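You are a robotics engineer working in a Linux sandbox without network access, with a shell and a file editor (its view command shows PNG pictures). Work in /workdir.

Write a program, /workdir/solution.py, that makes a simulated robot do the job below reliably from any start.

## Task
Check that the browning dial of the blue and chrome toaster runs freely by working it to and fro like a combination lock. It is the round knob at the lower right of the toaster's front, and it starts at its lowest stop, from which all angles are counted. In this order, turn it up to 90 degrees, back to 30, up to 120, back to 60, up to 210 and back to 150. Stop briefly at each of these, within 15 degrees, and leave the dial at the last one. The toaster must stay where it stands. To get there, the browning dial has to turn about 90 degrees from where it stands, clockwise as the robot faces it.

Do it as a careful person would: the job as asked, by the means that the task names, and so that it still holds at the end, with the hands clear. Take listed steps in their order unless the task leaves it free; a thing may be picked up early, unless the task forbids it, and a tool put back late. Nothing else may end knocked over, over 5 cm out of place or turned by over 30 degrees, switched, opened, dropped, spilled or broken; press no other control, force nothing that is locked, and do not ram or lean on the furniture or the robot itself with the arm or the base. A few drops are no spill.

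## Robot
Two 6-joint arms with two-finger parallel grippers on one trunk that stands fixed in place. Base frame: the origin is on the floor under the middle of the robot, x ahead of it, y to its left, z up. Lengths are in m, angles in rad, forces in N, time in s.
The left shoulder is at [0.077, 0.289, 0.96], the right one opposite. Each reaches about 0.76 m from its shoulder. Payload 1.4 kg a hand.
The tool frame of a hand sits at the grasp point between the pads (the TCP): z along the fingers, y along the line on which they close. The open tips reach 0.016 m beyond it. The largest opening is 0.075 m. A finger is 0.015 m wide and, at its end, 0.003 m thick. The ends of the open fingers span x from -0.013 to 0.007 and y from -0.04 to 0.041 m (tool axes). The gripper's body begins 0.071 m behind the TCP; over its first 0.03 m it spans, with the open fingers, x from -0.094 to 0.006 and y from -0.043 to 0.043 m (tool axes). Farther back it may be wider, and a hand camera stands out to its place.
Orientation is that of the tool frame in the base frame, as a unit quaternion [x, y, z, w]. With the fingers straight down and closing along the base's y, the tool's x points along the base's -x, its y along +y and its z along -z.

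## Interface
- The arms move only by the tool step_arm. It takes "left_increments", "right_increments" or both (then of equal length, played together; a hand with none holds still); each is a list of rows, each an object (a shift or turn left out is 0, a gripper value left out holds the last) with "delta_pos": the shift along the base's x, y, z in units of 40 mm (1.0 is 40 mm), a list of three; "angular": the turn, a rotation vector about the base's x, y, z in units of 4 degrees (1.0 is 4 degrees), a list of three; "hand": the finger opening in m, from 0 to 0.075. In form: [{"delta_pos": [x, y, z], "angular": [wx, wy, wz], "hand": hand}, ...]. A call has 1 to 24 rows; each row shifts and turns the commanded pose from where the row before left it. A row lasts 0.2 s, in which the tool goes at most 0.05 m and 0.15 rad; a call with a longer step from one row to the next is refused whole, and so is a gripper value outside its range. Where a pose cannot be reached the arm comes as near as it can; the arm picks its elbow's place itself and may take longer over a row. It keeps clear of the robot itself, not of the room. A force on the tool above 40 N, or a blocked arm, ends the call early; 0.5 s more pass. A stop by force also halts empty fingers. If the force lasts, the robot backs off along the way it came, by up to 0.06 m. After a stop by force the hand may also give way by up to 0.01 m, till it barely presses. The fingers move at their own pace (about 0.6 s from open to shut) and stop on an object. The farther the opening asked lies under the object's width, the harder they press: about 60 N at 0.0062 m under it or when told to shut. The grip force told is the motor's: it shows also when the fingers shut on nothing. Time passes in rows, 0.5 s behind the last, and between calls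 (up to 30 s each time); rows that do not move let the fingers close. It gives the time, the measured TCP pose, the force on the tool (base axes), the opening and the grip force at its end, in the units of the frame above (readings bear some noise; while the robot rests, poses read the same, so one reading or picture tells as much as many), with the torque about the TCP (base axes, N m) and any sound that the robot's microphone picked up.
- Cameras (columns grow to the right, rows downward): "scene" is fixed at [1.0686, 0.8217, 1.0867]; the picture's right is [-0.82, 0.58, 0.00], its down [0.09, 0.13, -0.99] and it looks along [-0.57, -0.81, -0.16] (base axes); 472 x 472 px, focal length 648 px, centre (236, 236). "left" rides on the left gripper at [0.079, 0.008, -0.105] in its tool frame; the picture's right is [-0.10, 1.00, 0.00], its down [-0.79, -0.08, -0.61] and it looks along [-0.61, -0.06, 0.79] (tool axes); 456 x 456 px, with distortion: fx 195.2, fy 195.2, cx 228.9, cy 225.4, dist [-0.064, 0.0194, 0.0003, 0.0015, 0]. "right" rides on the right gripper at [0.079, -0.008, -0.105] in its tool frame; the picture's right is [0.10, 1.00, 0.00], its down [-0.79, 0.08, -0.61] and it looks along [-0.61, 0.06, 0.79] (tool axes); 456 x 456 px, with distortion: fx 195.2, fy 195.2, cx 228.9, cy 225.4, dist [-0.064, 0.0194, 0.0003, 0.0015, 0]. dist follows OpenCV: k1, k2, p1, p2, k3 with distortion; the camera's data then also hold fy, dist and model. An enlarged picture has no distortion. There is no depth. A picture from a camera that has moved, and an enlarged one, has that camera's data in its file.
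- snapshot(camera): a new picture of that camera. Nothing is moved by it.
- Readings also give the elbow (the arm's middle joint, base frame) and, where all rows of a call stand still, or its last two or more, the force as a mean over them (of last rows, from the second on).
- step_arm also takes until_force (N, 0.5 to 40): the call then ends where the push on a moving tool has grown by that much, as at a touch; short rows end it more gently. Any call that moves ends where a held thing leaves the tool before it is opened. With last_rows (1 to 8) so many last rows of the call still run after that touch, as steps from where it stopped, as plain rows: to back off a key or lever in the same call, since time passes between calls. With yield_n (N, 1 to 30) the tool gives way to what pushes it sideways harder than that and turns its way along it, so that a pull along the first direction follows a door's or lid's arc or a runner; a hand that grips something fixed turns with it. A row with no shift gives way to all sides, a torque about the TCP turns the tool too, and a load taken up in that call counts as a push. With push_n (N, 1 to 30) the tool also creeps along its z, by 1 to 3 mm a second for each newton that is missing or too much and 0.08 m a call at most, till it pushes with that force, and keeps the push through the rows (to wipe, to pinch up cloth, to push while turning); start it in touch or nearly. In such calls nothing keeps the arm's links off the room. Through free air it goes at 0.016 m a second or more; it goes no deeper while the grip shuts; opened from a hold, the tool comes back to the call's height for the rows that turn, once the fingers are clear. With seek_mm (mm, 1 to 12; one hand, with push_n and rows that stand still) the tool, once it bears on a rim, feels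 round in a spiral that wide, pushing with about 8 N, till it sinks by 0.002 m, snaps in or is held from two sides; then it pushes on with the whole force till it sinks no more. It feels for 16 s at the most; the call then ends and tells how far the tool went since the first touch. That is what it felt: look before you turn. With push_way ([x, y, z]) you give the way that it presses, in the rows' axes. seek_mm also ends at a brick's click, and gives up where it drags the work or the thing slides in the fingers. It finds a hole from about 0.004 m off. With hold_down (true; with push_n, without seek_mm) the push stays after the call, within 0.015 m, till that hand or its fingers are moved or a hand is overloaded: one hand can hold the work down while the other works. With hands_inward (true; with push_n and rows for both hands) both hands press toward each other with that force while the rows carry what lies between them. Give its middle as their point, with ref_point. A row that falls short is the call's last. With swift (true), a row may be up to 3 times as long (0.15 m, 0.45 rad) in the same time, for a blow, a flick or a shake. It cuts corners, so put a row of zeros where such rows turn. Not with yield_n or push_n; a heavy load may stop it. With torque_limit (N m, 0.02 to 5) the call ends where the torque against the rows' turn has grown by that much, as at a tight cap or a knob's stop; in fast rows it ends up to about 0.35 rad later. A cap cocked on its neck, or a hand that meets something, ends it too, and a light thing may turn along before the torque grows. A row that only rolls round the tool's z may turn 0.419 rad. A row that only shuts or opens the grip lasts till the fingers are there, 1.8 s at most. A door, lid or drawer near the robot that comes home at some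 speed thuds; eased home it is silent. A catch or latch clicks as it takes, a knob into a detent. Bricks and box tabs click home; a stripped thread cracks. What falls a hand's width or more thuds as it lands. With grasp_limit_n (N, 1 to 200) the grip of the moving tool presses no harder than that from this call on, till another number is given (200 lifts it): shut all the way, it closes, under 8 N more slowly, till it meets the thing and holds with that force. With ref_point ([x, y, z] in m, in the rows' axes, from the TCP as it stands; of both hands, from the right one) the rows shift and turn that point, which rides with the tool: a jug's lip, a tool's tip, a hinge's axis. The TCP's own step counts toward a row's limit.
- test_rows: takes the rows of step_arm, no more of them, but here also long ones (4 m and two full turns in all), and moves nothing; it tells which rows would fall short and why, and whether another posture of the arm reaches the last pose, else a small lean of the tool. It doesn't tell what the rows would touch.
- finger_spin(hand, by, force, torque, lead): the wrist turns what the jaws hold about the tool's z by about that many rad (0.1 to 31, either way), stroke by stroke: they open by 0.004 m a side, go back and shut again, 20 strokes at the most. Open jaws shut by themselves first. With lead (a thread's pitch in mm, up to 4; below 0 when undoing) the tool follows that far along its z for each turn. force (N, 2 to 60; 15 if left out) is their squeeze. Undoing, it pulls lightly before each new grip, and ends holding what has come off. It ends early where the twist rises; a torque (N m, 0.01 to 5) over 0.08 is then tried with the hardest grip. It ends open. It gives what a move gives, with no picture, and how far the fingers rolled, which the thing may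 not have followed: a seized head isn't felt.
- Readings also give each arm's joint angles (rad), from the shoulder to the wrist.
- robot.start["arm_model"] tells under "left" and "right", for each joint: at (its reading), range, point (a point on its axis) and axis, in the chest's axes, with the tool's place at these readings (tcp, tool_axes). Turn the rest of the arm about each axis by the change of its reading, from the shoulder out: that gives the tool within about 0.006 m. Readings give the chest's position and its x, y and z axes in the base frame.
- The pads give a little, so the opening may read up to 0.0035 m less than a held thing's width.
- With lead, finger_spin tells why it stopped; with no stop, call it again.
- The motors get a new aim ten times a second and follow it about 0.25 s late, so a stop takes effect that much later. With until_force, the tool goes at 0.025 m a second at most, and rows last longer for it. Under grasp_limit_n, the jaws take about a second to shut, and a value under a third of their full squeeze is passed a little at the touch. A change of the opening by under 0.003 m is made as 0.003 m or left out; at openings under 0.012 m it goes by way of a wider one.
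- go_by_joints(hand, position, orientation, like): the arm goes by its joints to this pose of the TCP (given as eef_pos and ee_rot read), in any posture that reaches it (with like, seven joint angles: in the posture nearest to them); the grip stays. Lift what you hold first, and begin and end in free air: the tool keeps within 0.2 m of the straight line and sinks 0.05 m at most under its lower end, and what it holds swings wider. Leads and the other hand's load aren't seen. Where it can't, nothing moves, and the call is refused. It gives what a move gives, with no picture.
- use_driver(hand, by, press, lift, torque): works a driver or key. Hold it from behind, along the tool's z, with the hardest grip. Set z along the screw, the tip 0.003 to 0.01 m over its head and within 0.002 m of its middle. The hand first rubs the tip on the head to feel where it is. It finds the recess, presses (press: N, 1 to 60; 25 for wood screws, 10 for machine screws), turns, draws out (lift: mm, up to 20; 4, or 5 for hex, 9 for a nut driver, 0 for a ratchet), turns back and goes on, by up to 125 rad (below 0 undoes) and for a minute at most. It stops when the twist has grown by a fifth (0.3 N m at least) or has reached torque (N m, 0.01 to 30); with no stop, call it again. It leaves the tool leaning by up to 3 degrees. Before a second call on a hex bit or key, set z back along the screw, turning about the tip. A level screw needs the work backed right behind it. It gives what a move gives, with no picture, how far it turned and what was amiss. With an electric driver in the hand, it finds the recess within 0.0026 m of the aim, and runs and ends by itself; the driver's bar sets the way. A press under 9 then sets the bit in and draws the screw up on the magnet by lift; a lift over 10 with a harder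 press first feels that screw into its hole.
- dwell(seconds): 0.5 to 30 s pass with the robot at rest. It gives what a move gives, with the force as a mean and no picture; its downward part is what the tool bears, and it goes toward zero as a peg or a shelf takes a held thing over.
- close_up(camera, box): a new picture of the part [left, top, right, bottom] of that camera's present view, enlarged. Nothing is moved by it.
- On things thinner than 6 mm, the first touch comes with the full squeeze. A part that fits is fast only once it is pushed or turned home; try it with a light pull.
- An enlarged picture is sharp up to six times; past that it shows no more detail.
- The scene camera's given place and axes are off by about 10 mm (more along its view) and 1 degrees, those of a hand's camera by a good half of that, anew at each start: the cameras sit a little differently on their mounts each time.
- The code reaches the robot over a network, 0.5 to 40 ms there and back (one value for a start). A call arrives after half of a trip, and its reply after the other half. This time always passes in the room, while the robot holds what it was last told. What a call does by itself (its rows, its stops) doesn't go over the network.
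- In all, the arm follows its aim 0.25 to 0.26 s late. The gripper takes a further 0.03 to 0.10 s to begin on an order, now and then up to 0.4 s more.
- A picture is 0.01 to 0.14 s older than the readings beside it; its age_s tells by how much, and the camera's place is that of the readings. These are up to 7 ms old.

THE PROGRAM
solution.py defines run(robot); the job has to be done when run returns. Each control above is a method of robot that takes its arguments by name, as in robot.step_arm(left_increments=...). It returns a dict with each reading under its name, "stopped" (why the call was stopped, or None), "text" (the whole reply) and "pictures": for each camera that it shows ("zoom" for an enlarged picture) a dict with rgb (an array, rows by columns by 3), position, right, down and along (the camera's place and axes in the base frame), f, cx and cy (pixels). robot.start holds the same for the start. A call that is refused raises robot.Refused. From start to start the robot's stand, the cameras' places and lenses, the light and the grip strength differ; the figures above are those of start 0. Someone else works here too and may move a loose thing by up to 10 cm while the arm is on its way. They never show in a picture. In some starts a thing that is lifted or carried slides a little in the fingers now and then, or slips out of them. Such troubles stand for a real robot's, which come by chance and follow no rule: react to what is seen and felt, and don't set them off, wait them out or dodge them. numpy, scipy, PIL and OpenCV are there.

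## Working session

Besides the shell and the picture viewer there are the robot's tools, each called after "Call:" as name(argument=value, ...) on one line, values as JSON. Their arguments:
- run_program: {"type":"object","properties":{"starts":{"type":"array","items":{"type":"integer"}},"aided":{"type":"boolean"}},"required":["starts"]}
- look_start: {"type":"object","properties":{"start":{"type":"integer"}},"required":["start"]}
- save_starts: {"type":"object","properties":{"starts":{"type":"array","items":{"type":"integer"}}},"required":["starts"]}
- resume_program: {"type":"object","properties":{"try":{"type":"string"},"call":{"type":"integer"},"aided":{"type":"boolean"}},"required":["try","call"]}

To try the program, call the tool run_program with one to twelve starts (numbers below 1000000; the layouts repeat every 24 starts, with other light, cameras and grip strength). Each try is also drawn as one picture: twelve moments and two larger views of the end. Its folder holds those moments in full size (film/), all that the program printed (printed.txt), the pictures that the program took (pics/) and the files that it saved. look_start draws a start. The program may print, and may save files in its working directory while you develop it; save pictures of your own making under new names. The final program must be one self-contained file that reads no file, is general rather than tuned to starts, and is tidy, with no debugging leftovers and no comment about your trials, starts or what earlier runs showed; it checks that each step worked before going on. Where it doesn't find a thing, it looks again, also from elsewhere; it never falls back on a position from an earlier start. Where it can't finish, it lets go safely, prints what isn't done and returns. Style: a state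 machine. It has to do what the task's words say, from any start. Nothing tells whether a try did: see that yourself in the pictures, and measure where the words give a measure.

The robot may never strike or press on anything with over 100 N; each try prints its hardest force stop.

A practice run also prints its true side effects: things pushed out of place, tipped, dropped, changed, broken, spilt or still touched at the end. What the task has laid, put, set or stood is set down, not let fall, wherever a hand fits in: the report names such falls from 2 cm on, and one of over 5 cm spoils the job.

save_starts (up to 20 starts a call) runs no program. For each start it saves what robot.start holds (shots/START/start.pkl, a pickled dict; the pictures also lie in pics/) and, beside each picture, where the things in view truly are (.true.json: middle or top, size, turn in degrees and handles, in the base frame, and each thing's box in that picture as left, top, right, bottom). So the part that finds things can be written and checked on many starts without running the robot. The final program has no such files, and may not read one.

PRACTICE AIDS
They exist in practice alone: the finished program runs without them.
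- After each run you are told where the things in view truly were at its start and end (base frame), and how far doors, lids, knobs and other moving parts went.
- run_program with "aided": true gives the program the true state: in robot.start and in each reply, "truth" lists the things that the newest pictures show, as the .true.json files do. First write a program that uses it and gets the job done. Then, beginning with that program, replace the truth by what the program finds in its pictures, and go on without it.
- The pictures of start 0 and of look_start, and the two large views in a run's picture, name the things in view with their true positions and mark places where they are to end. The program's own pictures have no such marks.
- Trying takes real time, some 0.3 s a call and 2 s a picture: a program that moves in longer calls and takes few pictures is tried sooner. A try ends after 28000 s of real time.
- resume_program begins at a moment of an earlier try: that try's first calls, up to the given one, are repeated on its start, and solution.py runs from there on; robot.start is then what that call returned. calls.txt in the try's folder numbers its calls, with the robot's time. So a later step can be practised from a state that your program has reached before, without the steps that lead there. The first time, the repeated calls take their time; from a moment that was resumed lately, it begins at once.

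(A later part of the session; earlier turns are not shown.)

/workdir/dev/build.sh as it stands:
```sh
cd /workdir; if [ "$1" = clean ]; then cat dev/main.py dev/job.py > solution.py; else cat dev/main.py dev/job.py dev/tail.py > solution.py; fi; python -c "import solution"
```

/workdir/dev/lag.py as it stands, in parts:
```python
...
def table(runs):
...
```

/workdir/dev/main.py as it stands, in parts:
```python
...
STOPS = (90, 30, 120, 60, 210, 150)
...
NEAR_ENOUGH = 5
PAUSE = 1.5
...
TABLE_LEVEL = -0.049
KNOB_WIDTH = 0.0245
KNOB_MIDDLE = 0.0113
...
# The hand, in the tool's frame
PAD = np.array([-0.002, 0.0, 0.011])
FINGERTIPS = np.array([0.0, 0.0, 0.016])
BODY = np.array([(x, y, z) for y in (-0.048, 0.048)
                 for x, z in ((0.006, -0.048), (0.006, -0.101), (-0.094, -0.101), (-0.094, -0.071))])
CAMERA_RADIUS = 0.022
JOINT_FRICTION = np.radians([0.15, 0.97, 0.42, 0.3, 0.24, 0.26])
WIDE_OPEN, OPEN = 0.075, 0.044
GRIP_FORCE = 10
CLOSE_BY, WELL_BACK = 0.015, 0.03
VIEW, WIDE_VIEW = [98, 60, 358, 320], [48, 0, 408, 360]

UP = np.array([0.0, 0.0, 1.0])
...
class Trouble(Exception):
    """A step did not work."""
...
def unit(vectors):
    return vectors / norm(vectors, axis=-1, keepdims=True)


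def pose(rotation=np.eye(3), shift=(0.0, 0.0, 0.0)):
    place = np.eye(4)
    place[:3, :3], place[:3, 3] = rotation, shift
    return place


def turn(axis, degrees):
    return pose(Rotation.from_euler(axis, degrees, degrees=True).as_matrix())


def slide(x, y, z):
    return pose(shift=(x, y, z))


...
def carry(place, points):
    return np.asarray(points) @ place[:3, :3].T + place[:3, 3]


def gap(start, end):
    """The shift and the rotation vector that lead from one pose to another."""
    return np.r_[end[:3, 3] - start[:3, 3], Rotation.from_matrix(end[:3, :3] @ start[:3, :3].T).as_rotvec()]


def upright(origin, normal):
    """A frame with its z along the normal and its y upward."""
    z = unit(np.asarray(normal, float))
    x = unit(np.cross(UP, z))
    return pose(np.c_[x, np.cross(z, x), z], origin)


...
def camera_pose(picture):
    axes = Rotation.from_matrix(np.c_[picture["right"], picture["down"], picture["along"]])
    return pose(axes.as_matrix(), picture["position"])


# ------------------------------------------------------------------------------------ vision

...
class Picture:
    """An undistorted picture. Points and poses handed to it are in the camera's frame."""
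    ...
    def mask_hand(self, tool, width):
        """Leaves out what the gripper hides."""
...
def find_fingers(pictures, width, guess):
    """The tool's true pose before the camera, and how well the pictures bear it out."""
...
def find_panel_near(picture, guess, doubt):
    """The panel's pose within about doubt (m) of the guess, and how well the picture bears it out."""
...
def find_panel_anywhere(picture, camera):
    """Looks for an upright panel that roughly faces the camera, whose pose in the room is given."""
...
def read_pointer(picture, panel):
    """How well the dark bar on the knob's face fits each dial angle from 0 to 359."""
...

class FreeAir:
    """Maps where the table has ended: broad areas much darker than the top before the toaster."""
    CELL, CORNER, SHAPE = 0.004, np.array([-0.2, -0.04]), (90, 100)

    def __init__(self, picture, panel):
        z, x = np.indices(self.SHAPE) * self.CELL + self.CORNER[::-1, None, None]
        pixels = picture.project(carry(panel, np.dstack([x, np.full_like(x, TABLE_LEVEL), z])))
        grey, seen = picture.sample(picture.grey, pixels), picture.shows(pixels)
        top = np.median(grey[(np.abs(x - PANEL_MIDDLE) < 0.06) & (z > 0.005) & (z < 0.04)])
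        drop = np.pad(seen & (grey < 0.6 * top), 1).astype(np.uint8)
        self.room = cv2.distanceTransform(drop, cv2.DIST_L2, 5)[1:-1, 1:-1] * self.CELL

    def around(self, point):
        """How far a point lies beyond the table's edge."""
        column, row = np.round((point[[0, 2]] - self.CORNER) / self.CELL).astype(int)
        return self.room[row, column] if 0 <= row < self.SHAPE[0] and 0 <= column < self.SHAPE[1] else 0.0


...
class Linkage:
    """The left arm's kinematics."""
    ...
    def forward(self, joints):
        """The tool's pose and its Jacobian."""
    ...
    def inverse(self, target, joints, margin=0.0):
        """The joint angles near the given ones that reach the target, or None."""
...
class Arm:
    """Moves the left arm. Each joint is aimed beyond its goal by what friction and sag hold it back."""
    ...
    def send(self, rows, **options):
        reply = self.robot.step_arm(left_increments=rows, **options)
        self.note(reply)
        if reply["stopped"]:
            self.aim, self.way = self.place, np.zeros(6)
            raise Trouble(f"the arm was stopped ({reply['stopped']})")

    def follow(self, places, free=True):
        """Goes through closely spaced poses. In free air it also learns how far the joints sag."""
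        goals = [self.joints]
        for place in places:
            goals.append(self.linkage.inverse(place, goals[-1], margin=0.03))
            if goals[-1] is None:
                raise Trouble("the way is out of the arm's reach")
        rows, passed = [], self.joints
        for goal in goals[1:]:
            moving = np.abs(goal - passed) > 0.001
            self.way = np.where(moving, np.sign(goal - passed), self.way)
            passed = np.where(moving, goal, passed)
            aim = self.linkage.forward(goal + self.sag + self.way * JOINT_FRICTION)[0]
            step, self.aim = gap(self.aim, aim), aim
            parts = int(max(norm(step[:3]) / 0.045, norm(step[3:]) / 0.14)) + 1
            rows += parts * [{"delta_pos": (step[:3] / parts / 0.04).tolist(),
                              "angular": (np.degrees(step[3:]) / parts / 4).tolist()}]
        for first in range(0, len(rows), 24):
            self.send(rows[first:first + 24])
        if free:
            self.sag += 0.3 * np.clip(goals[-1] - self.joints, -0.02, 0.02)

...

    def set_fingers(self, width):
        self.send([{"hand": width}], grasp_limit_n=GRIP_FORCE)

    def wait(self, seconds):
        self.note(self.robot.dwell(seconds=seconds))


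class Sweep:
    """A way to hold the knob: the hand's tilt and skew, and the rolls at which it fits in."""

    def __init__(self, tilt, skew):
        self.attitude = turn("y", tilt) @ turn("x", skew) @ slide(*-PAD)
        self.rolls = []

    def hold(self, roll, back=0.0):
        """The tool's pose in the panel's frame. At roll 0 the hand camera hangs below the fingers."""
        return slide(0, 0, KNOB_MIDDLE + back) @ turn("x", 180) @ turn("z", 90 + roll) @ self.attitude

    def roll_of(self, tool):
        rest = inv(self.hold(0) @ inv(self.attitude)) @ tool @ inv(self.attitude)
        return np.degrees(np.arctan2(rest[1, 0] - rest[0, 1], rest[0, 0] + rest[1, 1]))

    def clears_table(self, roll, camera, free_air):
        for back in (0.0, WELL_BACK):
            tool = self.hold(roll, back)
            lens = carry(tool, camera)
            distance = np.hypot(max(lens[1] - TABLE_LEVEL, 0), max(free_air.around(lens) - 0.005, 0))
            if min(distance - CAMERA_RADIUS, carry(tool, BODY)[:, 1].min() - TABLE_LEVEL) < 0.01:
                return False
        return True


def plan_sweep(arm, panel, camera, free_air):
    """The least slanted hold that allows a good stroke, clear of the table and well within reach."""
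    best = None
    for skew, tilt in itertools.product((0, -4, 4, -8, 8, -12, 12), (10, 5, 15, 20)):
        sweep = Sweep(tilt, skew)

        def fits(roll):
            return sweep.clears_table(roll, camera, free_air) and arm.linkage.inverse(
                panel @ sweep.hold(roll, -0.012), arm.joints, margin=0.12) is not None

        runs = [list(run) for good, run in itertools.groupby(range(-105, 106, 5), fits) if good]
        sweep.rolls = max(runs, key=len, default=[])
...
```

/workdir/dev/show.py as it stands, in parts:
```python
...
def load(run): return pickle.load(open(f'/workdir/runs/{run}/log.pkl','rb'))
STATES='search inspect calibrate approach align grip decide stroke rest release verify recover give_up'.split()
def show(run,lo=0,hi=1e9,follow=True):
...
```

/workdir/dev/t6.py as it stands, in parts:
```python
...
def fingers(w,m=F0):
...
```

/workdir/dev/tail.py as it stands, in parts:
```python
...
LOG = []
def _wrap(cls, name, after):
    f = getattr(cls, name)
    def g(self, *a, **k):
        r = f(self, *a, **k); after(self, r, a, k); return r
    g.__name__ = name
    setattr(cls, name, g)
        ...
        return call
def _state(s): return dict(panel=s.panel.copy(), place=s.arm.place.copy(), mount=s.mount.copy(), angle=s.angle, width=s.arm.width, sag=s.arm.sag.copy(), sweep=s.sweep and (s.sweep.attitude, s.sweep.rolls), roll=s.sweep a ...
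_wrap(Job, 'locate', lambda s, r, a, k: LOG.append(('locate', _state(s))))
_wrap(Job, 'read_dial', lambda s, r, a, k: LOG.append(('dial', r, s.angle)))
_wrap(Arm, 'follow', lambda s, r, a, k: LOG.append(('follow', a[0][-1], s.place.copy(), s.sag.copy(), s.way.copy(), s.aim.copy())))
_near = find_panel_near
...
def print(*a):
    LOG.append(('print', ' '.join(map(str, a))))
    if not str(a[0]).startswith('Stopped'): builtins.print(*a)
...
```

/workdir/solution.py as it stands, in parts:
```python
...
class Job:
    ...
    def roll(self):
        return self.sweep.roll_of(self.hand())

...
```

View /workdir/dev/a.png

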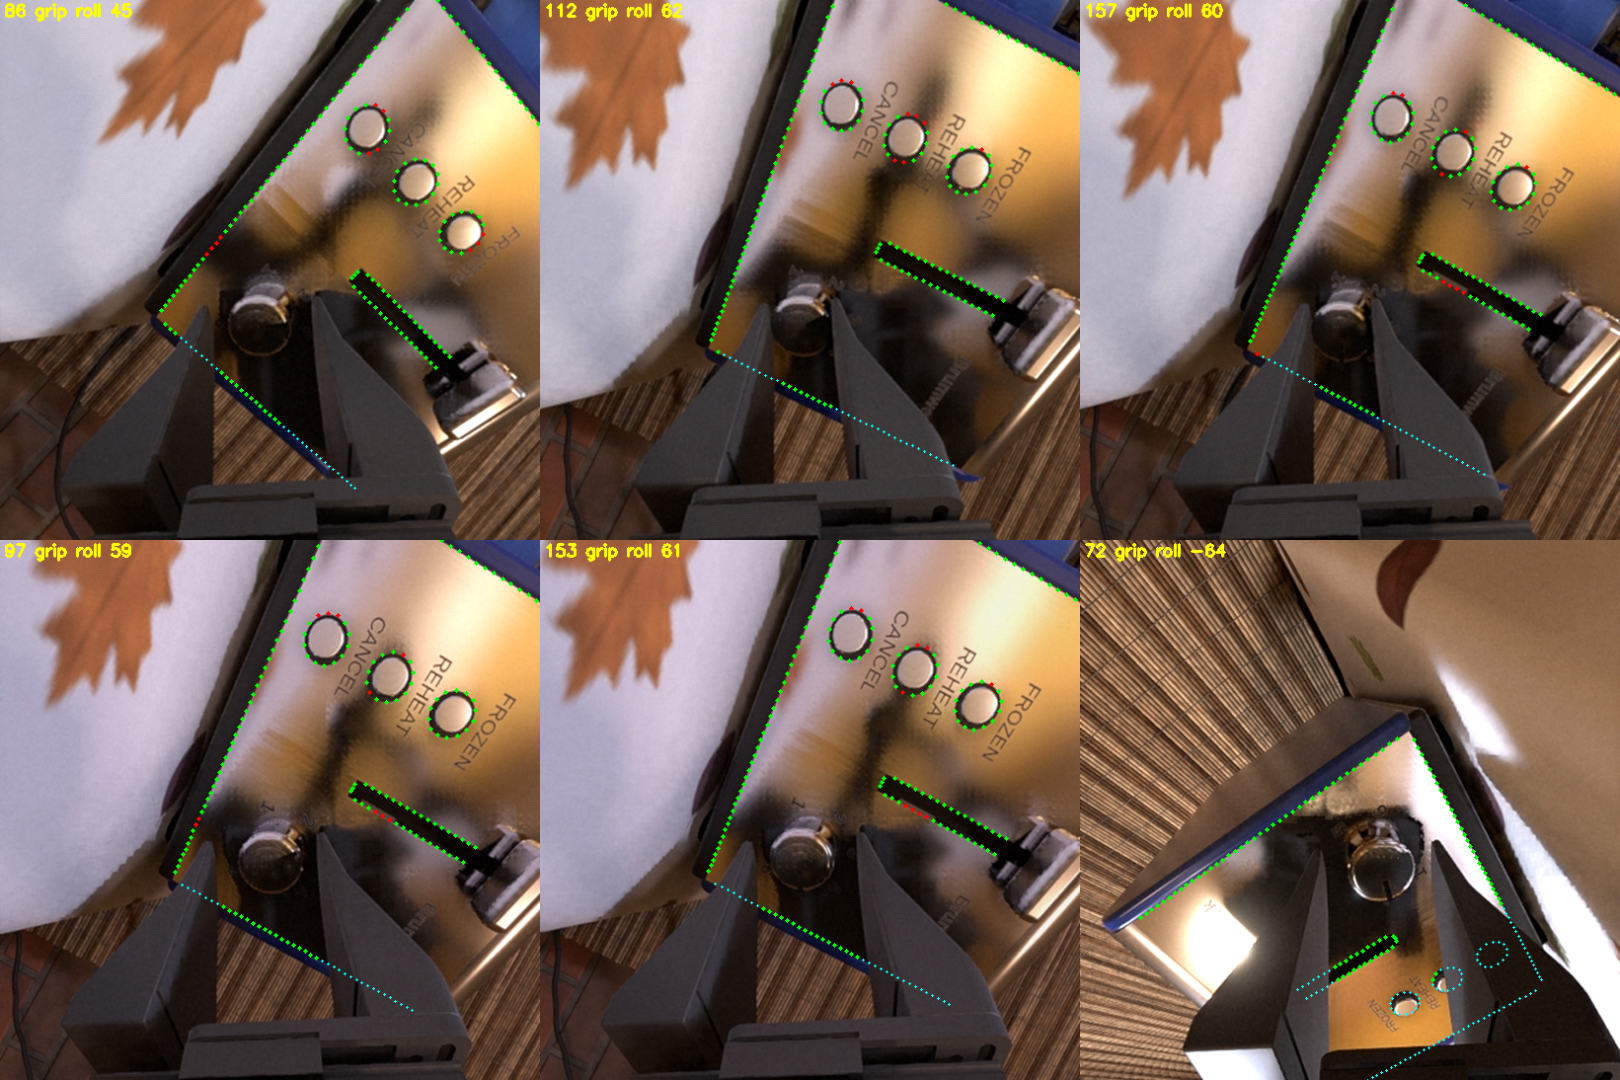

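```bash
cd /workdir; cp dev/main.py dev/main_v1.py; cp dev/job.py dev/job_v1.py; python - <<'E'
s=open('dev/main.py').read()
def rep(a,b):
    global s
    assert s.count(a)==1,(s.count(a),a);s=s.replace(a,b)
def cut(a,b,new=''):
    global s
    i=s.index(a);j=s.index(b,i) if b else len(s);s=s[:i]+new+s[j:]
rep("(0.006, -0.048), (0.006, -0.101)","(0.006, -0.057), (0.006, -0.101)")
rep("for y in (-0.048, 0.048)","for y in (-0.047, 0.047)")
rep("PAD = np.array([-0.002, 0.0, 0.011])","PAD = np.array([-0.001, 0.0, 0.0125])")
rep("0.075, 0.044","0.075, 0.042")
rep("VIEW, WIDE_VIEW = [98, 60, 358, 320], [48, 0, 408, 360]","VIEW = [98, 60, 358, 320]")
cut("class FreeAir","# ------------------------------------------------------------------------------------"+"--- arm")
cut("    def follow(self","    def set_fingers",'''    def joint_path(self, target, speed):
        """Joint angles along the straight way to a pose, one set a row."""
        step, path = gap(self.place, target), [self.joints]
        count = int(max(norm(step[:3]) / 0.02, norm(step[3:]) / 0.1) / speed) + 1
        for share in np.linspace(0, 1, count + 1)[1:]:
            rotation = Rotation.from_rotvec(share * step[3:]).as_matrix() @ self.place[:3, :3]
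            path.append(self.linkage.inverse(pose(rotation, self.place[:3, 3] + share * step[:3]), path[-1], 0.03))
            if path[-1] is None:
                raise Trouble("the way is out of the arm's reach")
        return path[1:]

    def move(self, target, speed=1.0, free=True):
        """Goes straight to a pose. In free air it also learns how far the joints sag."""
        path, passed, rows = self.joint_path(target, speed), self.joints, []
        for goal in path:
            moving = np.abs(goal - passed) > 0.001
            self.way = np.where(moving, np.sign(goal - passed), self.way)
            passed = np.where(moving, goal, passed)
            aim = self.linkage.forward(goal + self.sag + self.way * JOINT_FRICTION)[0]
            step, self.aim = gap(self.aim, aim), aim
            parts = int(max(norm(step[:3]) / 0.045, norm(step[3:]) / 0.14)) + 1
            rows += parts * [{"delta_pos": (step[:3] / parts / 0.04).tolist(),
                              "angular": (np.degrees(step[3:]) / parts / 4).tolist()}]
        for first in range(0, len(rows), 24):
            self.send(rows[first:first + 24])
        if free:
            self.sag += 0.3 * np.clip(path[-1] - self.joints, -0.02, 0.02)

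''')
cut("class Sweep",None,'''class Sweep:
    """A way to hold the knob: the hand's tilt and skew, and the rolls between which it fits in.

    The camera stays left of the dial, where the fingers hide little of the panel from it.
    """

    def __init__(self, skew, tilt, arm, panel, lens):
        self.attitude = turn("y", tilt) @ turn("x", skew) @ slide(*-PAD)

        def fits(roll):
            tool = self.hold(roll)
            lowest = min(carry(tool, lens)[1] - CAMERA_RADIUS, carry(tool, BODY)[:, 1].min())
            return (lowest > TABLE_LEVEL + 0.01
                    and arm.linkage.inverse(panel @ self.hold(roll, -0.012), arm.joints, 0.1) is not None)

        runs = [list(run) for good, run in itertools.groupby(np.arange(20, 110, 2.5), fits) if good]
        rolls = max(runs, key=len, default=[0.0])
        self.middle, self.span = np.mean(rolls), np.ptp(rolls)

    def hold(self, roll, back=0.0):
        """The tool's pose in the panel's frame. At roll 0 the camera hangs below the fingers."""
        return slide(0, 0, KNOB_MIDDLE + back) @ turn("x", 180) @ turn("z", 90 + roll) @ self.attitude


def plan_sweep(arm, panel, lens):
    """The least slanted hold that allows a good stroke, clear of the table and well within reach."""
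    sweeps = []
    for skew, tilt in itertools.product((8, 10, 12, 14), (10, 5, 0, -5)):
        sweeps.append(Sweep(skew, tilt, arm, panel, lens))
        if sweeps[-1].span >= 30:
            break
    best = max(sweeps, key=lambda sweep: sweep.span)
    if best.span < 15:
        raise Trouble("the hand has no room to turn the dial")
    return best
''')
open('dev/main.py','w').write(s)
E
cat > dev/job.py <<'E'


# --------------------------------------------------------------------------------------- job

class Job:
    """The state machine. Each state is a method that returns the next state, or None at the end."""

    def __init__(self, robot):
        self.robot, self.arm = robot, Arm(robot)
        self.mount = inv(self.arm.place) @ camera_pose(robot.start["pictures"]["left"])
        self.calibrated = False
        self.panel = self.sweep = None
        self.stops, self.angle, self.way = list(STOPS), 0.0, 1
        self.roll = self.amount = 0.0
        self.tries_left, self.retries_left = 80, 5

    def run(self):
        state = self.search
        while state:
            try:
                state = state()
            except (Trouble, self.robot.Refused) as trouble:
                print(f"{state.__name__}: {trouble}")
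                state = self.give_up if state == self.recover else self.recover

    # Helpers

    def camera(self):
        return self.arm.place @ self.mount

    def hand(self):
        """The tool's pose in the panel's frame."""
        return inv(self.panel) @ self.arm.place

    def gaze(self, eye, target):
        """Brings the camera to eye, hanging below the hand, with the fingertips before the target."""
        lens = self.mount[:3, 3]
        ahead = unit(FINGERTIPS - lens)
        side = unit(np.cross(ahead, np.cross([0, -1, 0], ahead)))
        sight = pose(np.c_[side, np.cross(-ahead, side), -ahead], lens)
        self.arm.move(upright(eye, np.subtract(eye, target)) @ inv(sight))

    def hover(self, back, up=0.0, speed=1.0):
        """Brings the pads this far before and above the knob."""
        self.arm.move(self.panel @ slide(0, up, 0) @ self.sweep.hold(self.roll, back), speed)

    def look(self):
        picture = Picture(self.robot.close_up(camera="left", box=VIEW)["pictures"]["zoom"])
        if self.calibrated:
            picture.mask_hand(inv(self.mount), self.arm.width)
        return picture

    def locate(self, doubt=0.012):
        """Takes a picture and corrects the panel's pose by it, as the arm's readings see it from here."""
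        picture = self.look()
        support, place = find_panel_near(picture, inv(self.camera()) @ self.panel, doubt)
        if support < 0.65:
            raise Trouble("the toaster is not where it was seen")
        self.panel = self.camera() @ place
        return picture

    def read_dial(self, picture):
        """Corrects the dial's angle by its pointer. Tells whether the pointer was plainly seen."""
        scores = read_pointer(picture, inv(self.camera()) @ self.panel)
        angles = np.argmax(scores) + np.arange(-180, 180)
        scores = scores[angles % 360]
        if scores[180] < max(0.4, 2 * scores[:155].max(), 2 * scores[205:].max()):
            return False
        weights = np.maximum(scores - 0.8 * scores[180], 0)
        self.angle = (np.average(angles, weights=weights) + 55) % 360 - 55
        return True

    def advance(self, back, aside, along):
        """Goes forward along the dial's axis. Tells whether the pads are seen to arrive within these bounds."""
        self.hover(back, speed=0.2)
        self.locate()
        miss = carry(self.hand(), PAD) - (KNOB_MIDDLE + back) * UP
        return norm(miss[:2]) < aside and abs(miss[2]) < along

    def back_away(self):
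        """Lets go, draws the fingers off the knob and lifts the hand."""
        if self.arm.width < OPEN - 0.003:
            self.arm.set_fingers(OPEN)
        if self.panel is not None and carry(self.hand(), PAD)[2] < 0.1:
            for up, back in ((0, 0.025), (0.08, 0.08)):
                self.arm.move(self.panel @ slide(0, up, back) @ self.hand(), speed=0.5)

    # States

    def search(self):
        self.arm.set_fingers(WIDE_OPEN)
        shoulder = self.arm.linkage.points[1]
        for offset, bearing in itertools.product(((0.25, -0.14, 0.06), (0.33, -0.07, 0.1)), (-20, 15, -40)):
            eye = shoulder + offset
            try:
                self.gaze(eye, eye + carry(turn("z", bearing), (0.4, 0, -0.12)))
            except Trouble:
                continue
            support, place = find_panel_anywhere(self.look(), self.camera())
            if support > 0.7:
                self.panel = self.camera() @ place
                return self.approach if self.calibrated else self.calibrate
        print("The toaster is nowhere to be seen.")
        return self.give_up

    def calibrate(self):
        """Finds how the camera sits on the hand, from the fingers' outline against the table."""
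        pictures = []
        for left, out in ((0.22, 0.19), (0.25, 0.25), (0.13, 0.12), (0.2, 0.1)):
            try:
                self.gaze(*carry(self.panel, [(-0.02, 0.18, 0.34), (-left, TABLE_LEVEL, out)]))
            except Trouble:
                continue
            pictures.append(self.look())
            support, tool = find_fingers(pictures, self.arm.width, inv(self.mount))
            if support > 0.75:
                self.mount, self.calibrated = inv(tool), True
                return self.approach
        raise Trouble("the fingers do not stand out in the picture")

    def approach(self):
        self.gaze(*carry(self.panel, [(-0.02, 0.16, 0.32), (-0.02, 0.12, 0)]))
        self.locate(doubt=0.06)
        self.arm.set_fingers(OPEN)
        for up, back in ((0.06, 0.11), (0.02, 0.05)):
            self.sweep = plan_sweep(self.arm, self.panel, self.mount[:3, 3])
            self.roll = self.sweep.middle
            self.hover(back, up)
            self.locate(doubt=0.04)
        return self.read

    def read(self):
        for up, back in ((0.0, WELL_BACK), (0.02, 0.05), (0.06, 0.11)):
            self.hover(back, up, speed=0.4)
            if self.read_dial(self.locate(doubt=0.02)):
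                return self.decide
        raise Trouble("the dial's pointer cannot be made out")

    def decide(self):
        left = self.stops[0] - self.angle
        if -2 * NEAR_ENOUGH <= left * self.way <= NEAR_ENOUGH:
            return self.rest
        strokes = max(1, np.ceil((abs(left) - NEAR_ENOUGH / 2) / self.sweep.span))
        self.amount = np.clip(left / strokes, -self.sweep.span, self.sweep.span)
        self.roll = self.sweep.middle - self.amount / 2
        return self.engage

    def engage(self):
        """Comes in from well back each time, since the joints only arrive truly on a steady way."""
        self.tries_left -= 1
        if self.tries_left < 0:
            print("The dial does not follow the fingers.")
            return self.give_up
        self.hover(WELL_BACK, speed=0.6)
        if self.advance(CLOSE_BY, aside=0.006, along=0.004) and self.advance(0.0, aside=0.004, along=0.0025):
            return self.grip
        return self.engage

    def grip(self):
        self.arm.set_fingers(0.0)
        if abs(self.arm.width - KNOB_WIDTH) > 0.004:
            raise Trouble(f"the fingers closed to {self.arm.width:.4f} m, which is not the knob")
        return self.stroke

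    def stroke(self):
        self.arm.move(self.panel @ turn("z", -self.amount) @ self.hand(), speed=0.5, free=False)
        self.roll += self.amount
        self.angle += self.amount
        self.arm.set_fingers(OPEN)
        return self.read

    def rest(self):
        self.arm.wait(PAUSE)
        print(f"Stopped at {self.angle:.0f} degrees for {self.stops.pop(0)}.")
        self.way = -self.way
        return self.decide if self.stops else self.verify

    def verify(self):
        self.back_away()
        self.read_dial(self.locate(doubt=0.03))
        if abs(self.angle - STOPS[-1]) > 2 * NEAR_ENOUGH:
            self.stops, self.way = [STOPS[-1]], np.sign(STOPS[-1] - self.angle)
            raise Trouble(f"the dial has moved to {self.angle:.0f} degrees")
        print(f"Done: the dial stands at {self.angle:.0f} degrees.")
        return None

    def recover(self):
        self.retries_left -= 1
        if self.retries_left < 0:
            return self.give_up
        self.back_away()
        return self.search

    def give_up(self):
        try:
            self.back_away()
        except (Trouble, self.robot.Refused) as trouble:
            print(f"The hand could not draw back: {trouble}")
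        print(f"Not done: the stops at {self.stops} degrees. The dial stands at about {self.angle:.0f}.")
        return None


def run(robot):
    Job(robot).run()
E
python - <<'E'
s=open('/workdir/dev/tail.py').read()
s=s.replace("sweep=s.sweep and (s.sweep.attitude, s.sweep.rolls), roll=s.sweep and s.roll()","sweep=s.sweep and (s.sweep.attitude, (s.sweep.middle-s.sweep.span/2,s.sweep.middle+s.sweep.span/2)), roll=s.roll")
s=s.replace("_wrap(Arm, 'follow', lambda s, r, a, k: LOG.append(('follow', a[0][-1],","_wrap(Arm, 'move', lambda s, r, a, k: LOG.append(('follow', a[0],")
open('/workdir/dev/tail.py','w').write(s)
s=open('/workdir/dev/show.py').read()
s=s.replace("STATES='search","STATES='read engage search")
open('/workdir/dev/show.py','w').write(s)
E
sh dev/build.sh; python - <<'E'
import sys;sys.path.insert(0,'/workdir')
from solution import *
st=pickle.load(open('/workdir/shots/0/start.pkl','rb'))
class A: linkage=Linkage(st);joints=np.array([.4,.5,1.5,.4,1.6,0])
a=np.array([.9397,-.342,0]);Rw=np.c_[np.cross(a,UP),UP,-a]
for c in ((0.690,-0.044,0.809),(0.725,-0.009,0.809),(0.7605,0.0265,0.809)):
    o=[]
    for E,lens in pickle.load(open('/workdir/dev/err.pkl','rb')):
        sw=plan_sweep(A,pose(Rw,c+a*.0075)@E,lens);t,k,_=Rotation.from_matrix(sw.attitude[:3,:3]).as_euler("YXZ",degrees=True);o.append(f'{k:.0f},{t:.0f}:{sw.middle-sw.span/2:.0f}+{sw.span:.0f}')
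    builtins.print(' '.join(o))
E
```

```text
8,10:50+40 8,10:60+30 8,10:50+40 8,10:55+35 8,10:52+38 8,10:52+38 8,10:52+38 8,10:50+40 8,10:50+40 8,10:52+38 8,10:55+35 8,10:52+38
8,10:50+40 8,10:60+30 8,10:50+40 8,5:60+30 8,10:52+38 8,5:58+32 8,10:52+30 8,10:50+40 8,10:50+38 8,10:52+38 8,10:55+35 8,10:52+38
8,10:50+32 10,5:62+30 8,5:55+35 10,-5:62+30 8,5:58+32 10,0:60+30 10,-5:62+30 8,5:55+30 8,0:60+32 8,10:52+38 8,5:60+30 8,5:58+32
```

Call:
run_program(starts=[7,23,5,13], aided=true)

```text
start 7: the program ran to its end; ended at 309 s after 217 calls; force stops 0; side effects: none; picture: runs/008_start7/film.png
truly, at the start (base frame, m): browning dial middle [0.76, 0.026, 0.809], turned to 0.0 degrees (shut 0.0, open 250.0)
truly, at the end (base frame, m): browning dial middle [0.76, 0.027, 0.809], turned to 152.0 degrees (shut 0.0, open 250.0); frozen button middle [0.793, 0.093, 0.837], slid to -0.0 (shut 0.0, open 0.002); reheat button middle [0.793, 0.093, 0.813], slid to -0.0 (shut 0.0, open 0.002); cancel button middle [0.793, 0.093, 0.789], slid to -0.0 (shut 0.0, open 0.002); toaster lever middle [0.883, 0.022, 0.865], slid to -0.0 (shut 0.0, open 0.06); toaster middle [0.905, 0.014, 0.841], turned -110.0 degrees; peanut butter dollop middle [0.646, 0.477, 0.768]; topped cracker middle [0.645, 0.477, 0.762], turned -147.0 degrees; pepper shaker cap middle [1.014, 0.262, 0.864], turned -135.0 degrees; pepper shaker middle [1.014, 0.262, 0.826], turned -135.0 degrees
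truly, parts that move: browning dial turns from 0 (shut) to 250 (open) degrees: 0 at the start, 0 to 209.5 on the way, 152 at the end; frozen button slides from 0 (shut) to 2 (open) mm: -0 at the start, -0 to -0 on the way, -0 at the end; reheat button slides from 0 (shut) to 2 (open) mm: -0 at the start, -0 to -0 on the way, -0 at the end; cancel button slides from 0 (shut) to 2 (open) mm: -0 at the start, -0 to -0 on the way, -0 at the end; toaster lever slides from 0 (shut) to 60 (open) mm: -0 at the start, -0 to -0 on the way, -0 at the end
Done: the dial stands at 150 degrees.

start 23: the program ran to its end; ended at 313 s after 222 calls; force stops 0; side effects: none; picture: runs/008_start23/film.png
truly, at the start (base frame, m): browning dial middle [0.725, -0.009, 0.809], turned to 0.0 degrees (shut 0.0, open 250.0)
truly, at the end (base frame, m): browning dial middle [0.725, -0.009, 0.809], turned to 152.2 degrees (shut 0.0, open 250.0); frozen button middle [0.757, 0.058, 0.837], slid to -0.0 (shut 0.0, open 0.002); reheat button middle [0.757, 0.058, 0.813], slid to -0.0 (shut 0.0, open 0.002); cancel button middle [0.757, 0.058, 0.789], slid to -0.0 (shut 0.0, open 0.002); toaster lever middle [0.848, -0.013, 0.865], slid to -0.0 (shut 0.0, open 0.06); toaster middle [0.87, -0.021, 0.841], turned -110.0 degrees; topped cracker middle [0.61, 0.441, 0.762], turned -147.0 degrees
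truly, parts that move: browning dial turns from 0 (shut) to 250 (open) degrees: 0 at the start, 0 to 207.9 on the way, 152.2 at the end; frozen button slides from 0 (shut) to 2 (open) mm: -0 at the start, -0 to -0 on the way, -0 at the end; reheat button slides from 0 (shut) to 2 (open) mm: -0 at the start, -0 to -0 on the way, -0 at the end; cancel button slides from 0 (shut) to 2 (open) mm: -0 at the start, -0 to -0 on the way, -0 at the end; toaster lever slides from 0 (shut) to 60 (open) mm: -0 at the start, -0 to -0 on the way, -0 at the end; grind button slides from 0 (shut) to 2 (open) mm: -0 at the start, -0 to -0 on the way, -0 at the end
Done: the dial stands at 152 degrees.

start 5: the program ran to its end; ended at 287 s after 193 calls; force stops 0; side effects: none; picture: runs/008_start5/film.png
truly, at the start (base frame, m): browning dial middle [0.725, -0.009, 0.809], turned to 0.0 degrees (shut 0.0, open 250.0)
truly, at the end (base frame, m): browning dial middle [0.725, -0.009, 0.809], turned to 154.0 degrees (shut 0.0, open 250.0); frozen button middle [0.757, 0.058, 0.837], slid to -0.0 (shut 0.0, open 0.002); reheat button middle [0.757, 0.058, 0.813], slid to -0.0 (shut 0.0, open 0.002); cancel button middle [0.757, 0.058, 0.789], slid to -0.0 (shut 0.0, open 0.002); toaster lever middle [0.848, -0.013, 0.865], slid to -0.0 (shut 0.0, open 0.06); toaster middle [0.87, -0.021, 0.841], turned -110.0 degrees; peanut butter dollop middle [0.611, 0.441, 0.768]; topped cracker middle [0.61, 0.441, 0.762], turned -147.0 degrees
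truly, parts that move: browning dial turns from 0 (shut) to 250 (open) degrees: 0 at the start, 0 to 210.7 on the way, 154 at the end; toaster lever slides from 0 (shut) to 60 (open) mm: -0 at the start, -0 to -0 on the way, -0 at the end; frozen button slides from 0 (shut) to 2 (open) mm: -0 at the start, -0 to -0 on the way, -0 at the end; reheat button slides from 0 (shut) to 2 (open) mm: -0 at the start, -0 to -0 on the way, -0 at the end; cancel button slides from 0 (shut) to 2 (open) mm: -0 at the start, -0 to -0 on the way, -0 at the end
Done: the dial stands at 152 degrees.

start 13: the program ran to its end; ended at 306 s after 215 calls; force stops 0; side effects: none; picture: runs/008_start13/film.png
truly, at the start (base frame, m): browning dial middle [0.76, 0.027, 0.809], turned to 0.0 degrees (shut 0.0, open 250.0)
truly, at the end (base frame, m): browning dial middle [0.76, 0.027, 0.809], turned to 151.7 degrees (shut 0.0, open 250.0); frozen button middle [0.793, 0.094, 0.837], slid to -0.0 (shut 0.0, open 0.002); reheat button middle [0.793, 0.094, 0.813], slid to -0.0 (shut 0.0, open 0.002); toaster lever middle [0.883, 0.022, 0.865], slid to -0.0 (shut 0.0, open 0.06); toaster middle [0.905, 0.014, 0.841], turned -110.0 degrees; peanut butter dollop middle [0.7, 0.439, 0.769]; topped cracker middle [0.7, 0.44, 0.762], turned -123.0 degrees; peanut butter dollop middle [0.646, 0.477, 0.768]; topped cracker middle [0.645, 0.477, 0.762], turned -147.0 degrees; pepper shaker cap middle [1.014, 0.263, 0.864], turned -135.0 degrees
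truly, parts that move: browning dial turns from 0 (shut) to 250 (open) degrees: 0 at the start, 0 to 210 on the way, 151.7 at the end; frozen button slides from 0 (shut) to 2 (open) mm: -0 at the start, -0 to -0 on the way, -0 at the end; reheat button slides from 0 (shut) to 2 (open) mm: -0 at the start, -0 to -0 on the way, -0 at the end; cancel button slides from 0 (shut) to 2 (open) mm: -0 at the start, -0 to -0 on the way, -0 at the end; toaster lever slides from 0 (shut) to 60 (open) mm: -0 at the start, -0 to -0 on the way, -0 at the end
Done: the dial stands at 150 degrees.
```

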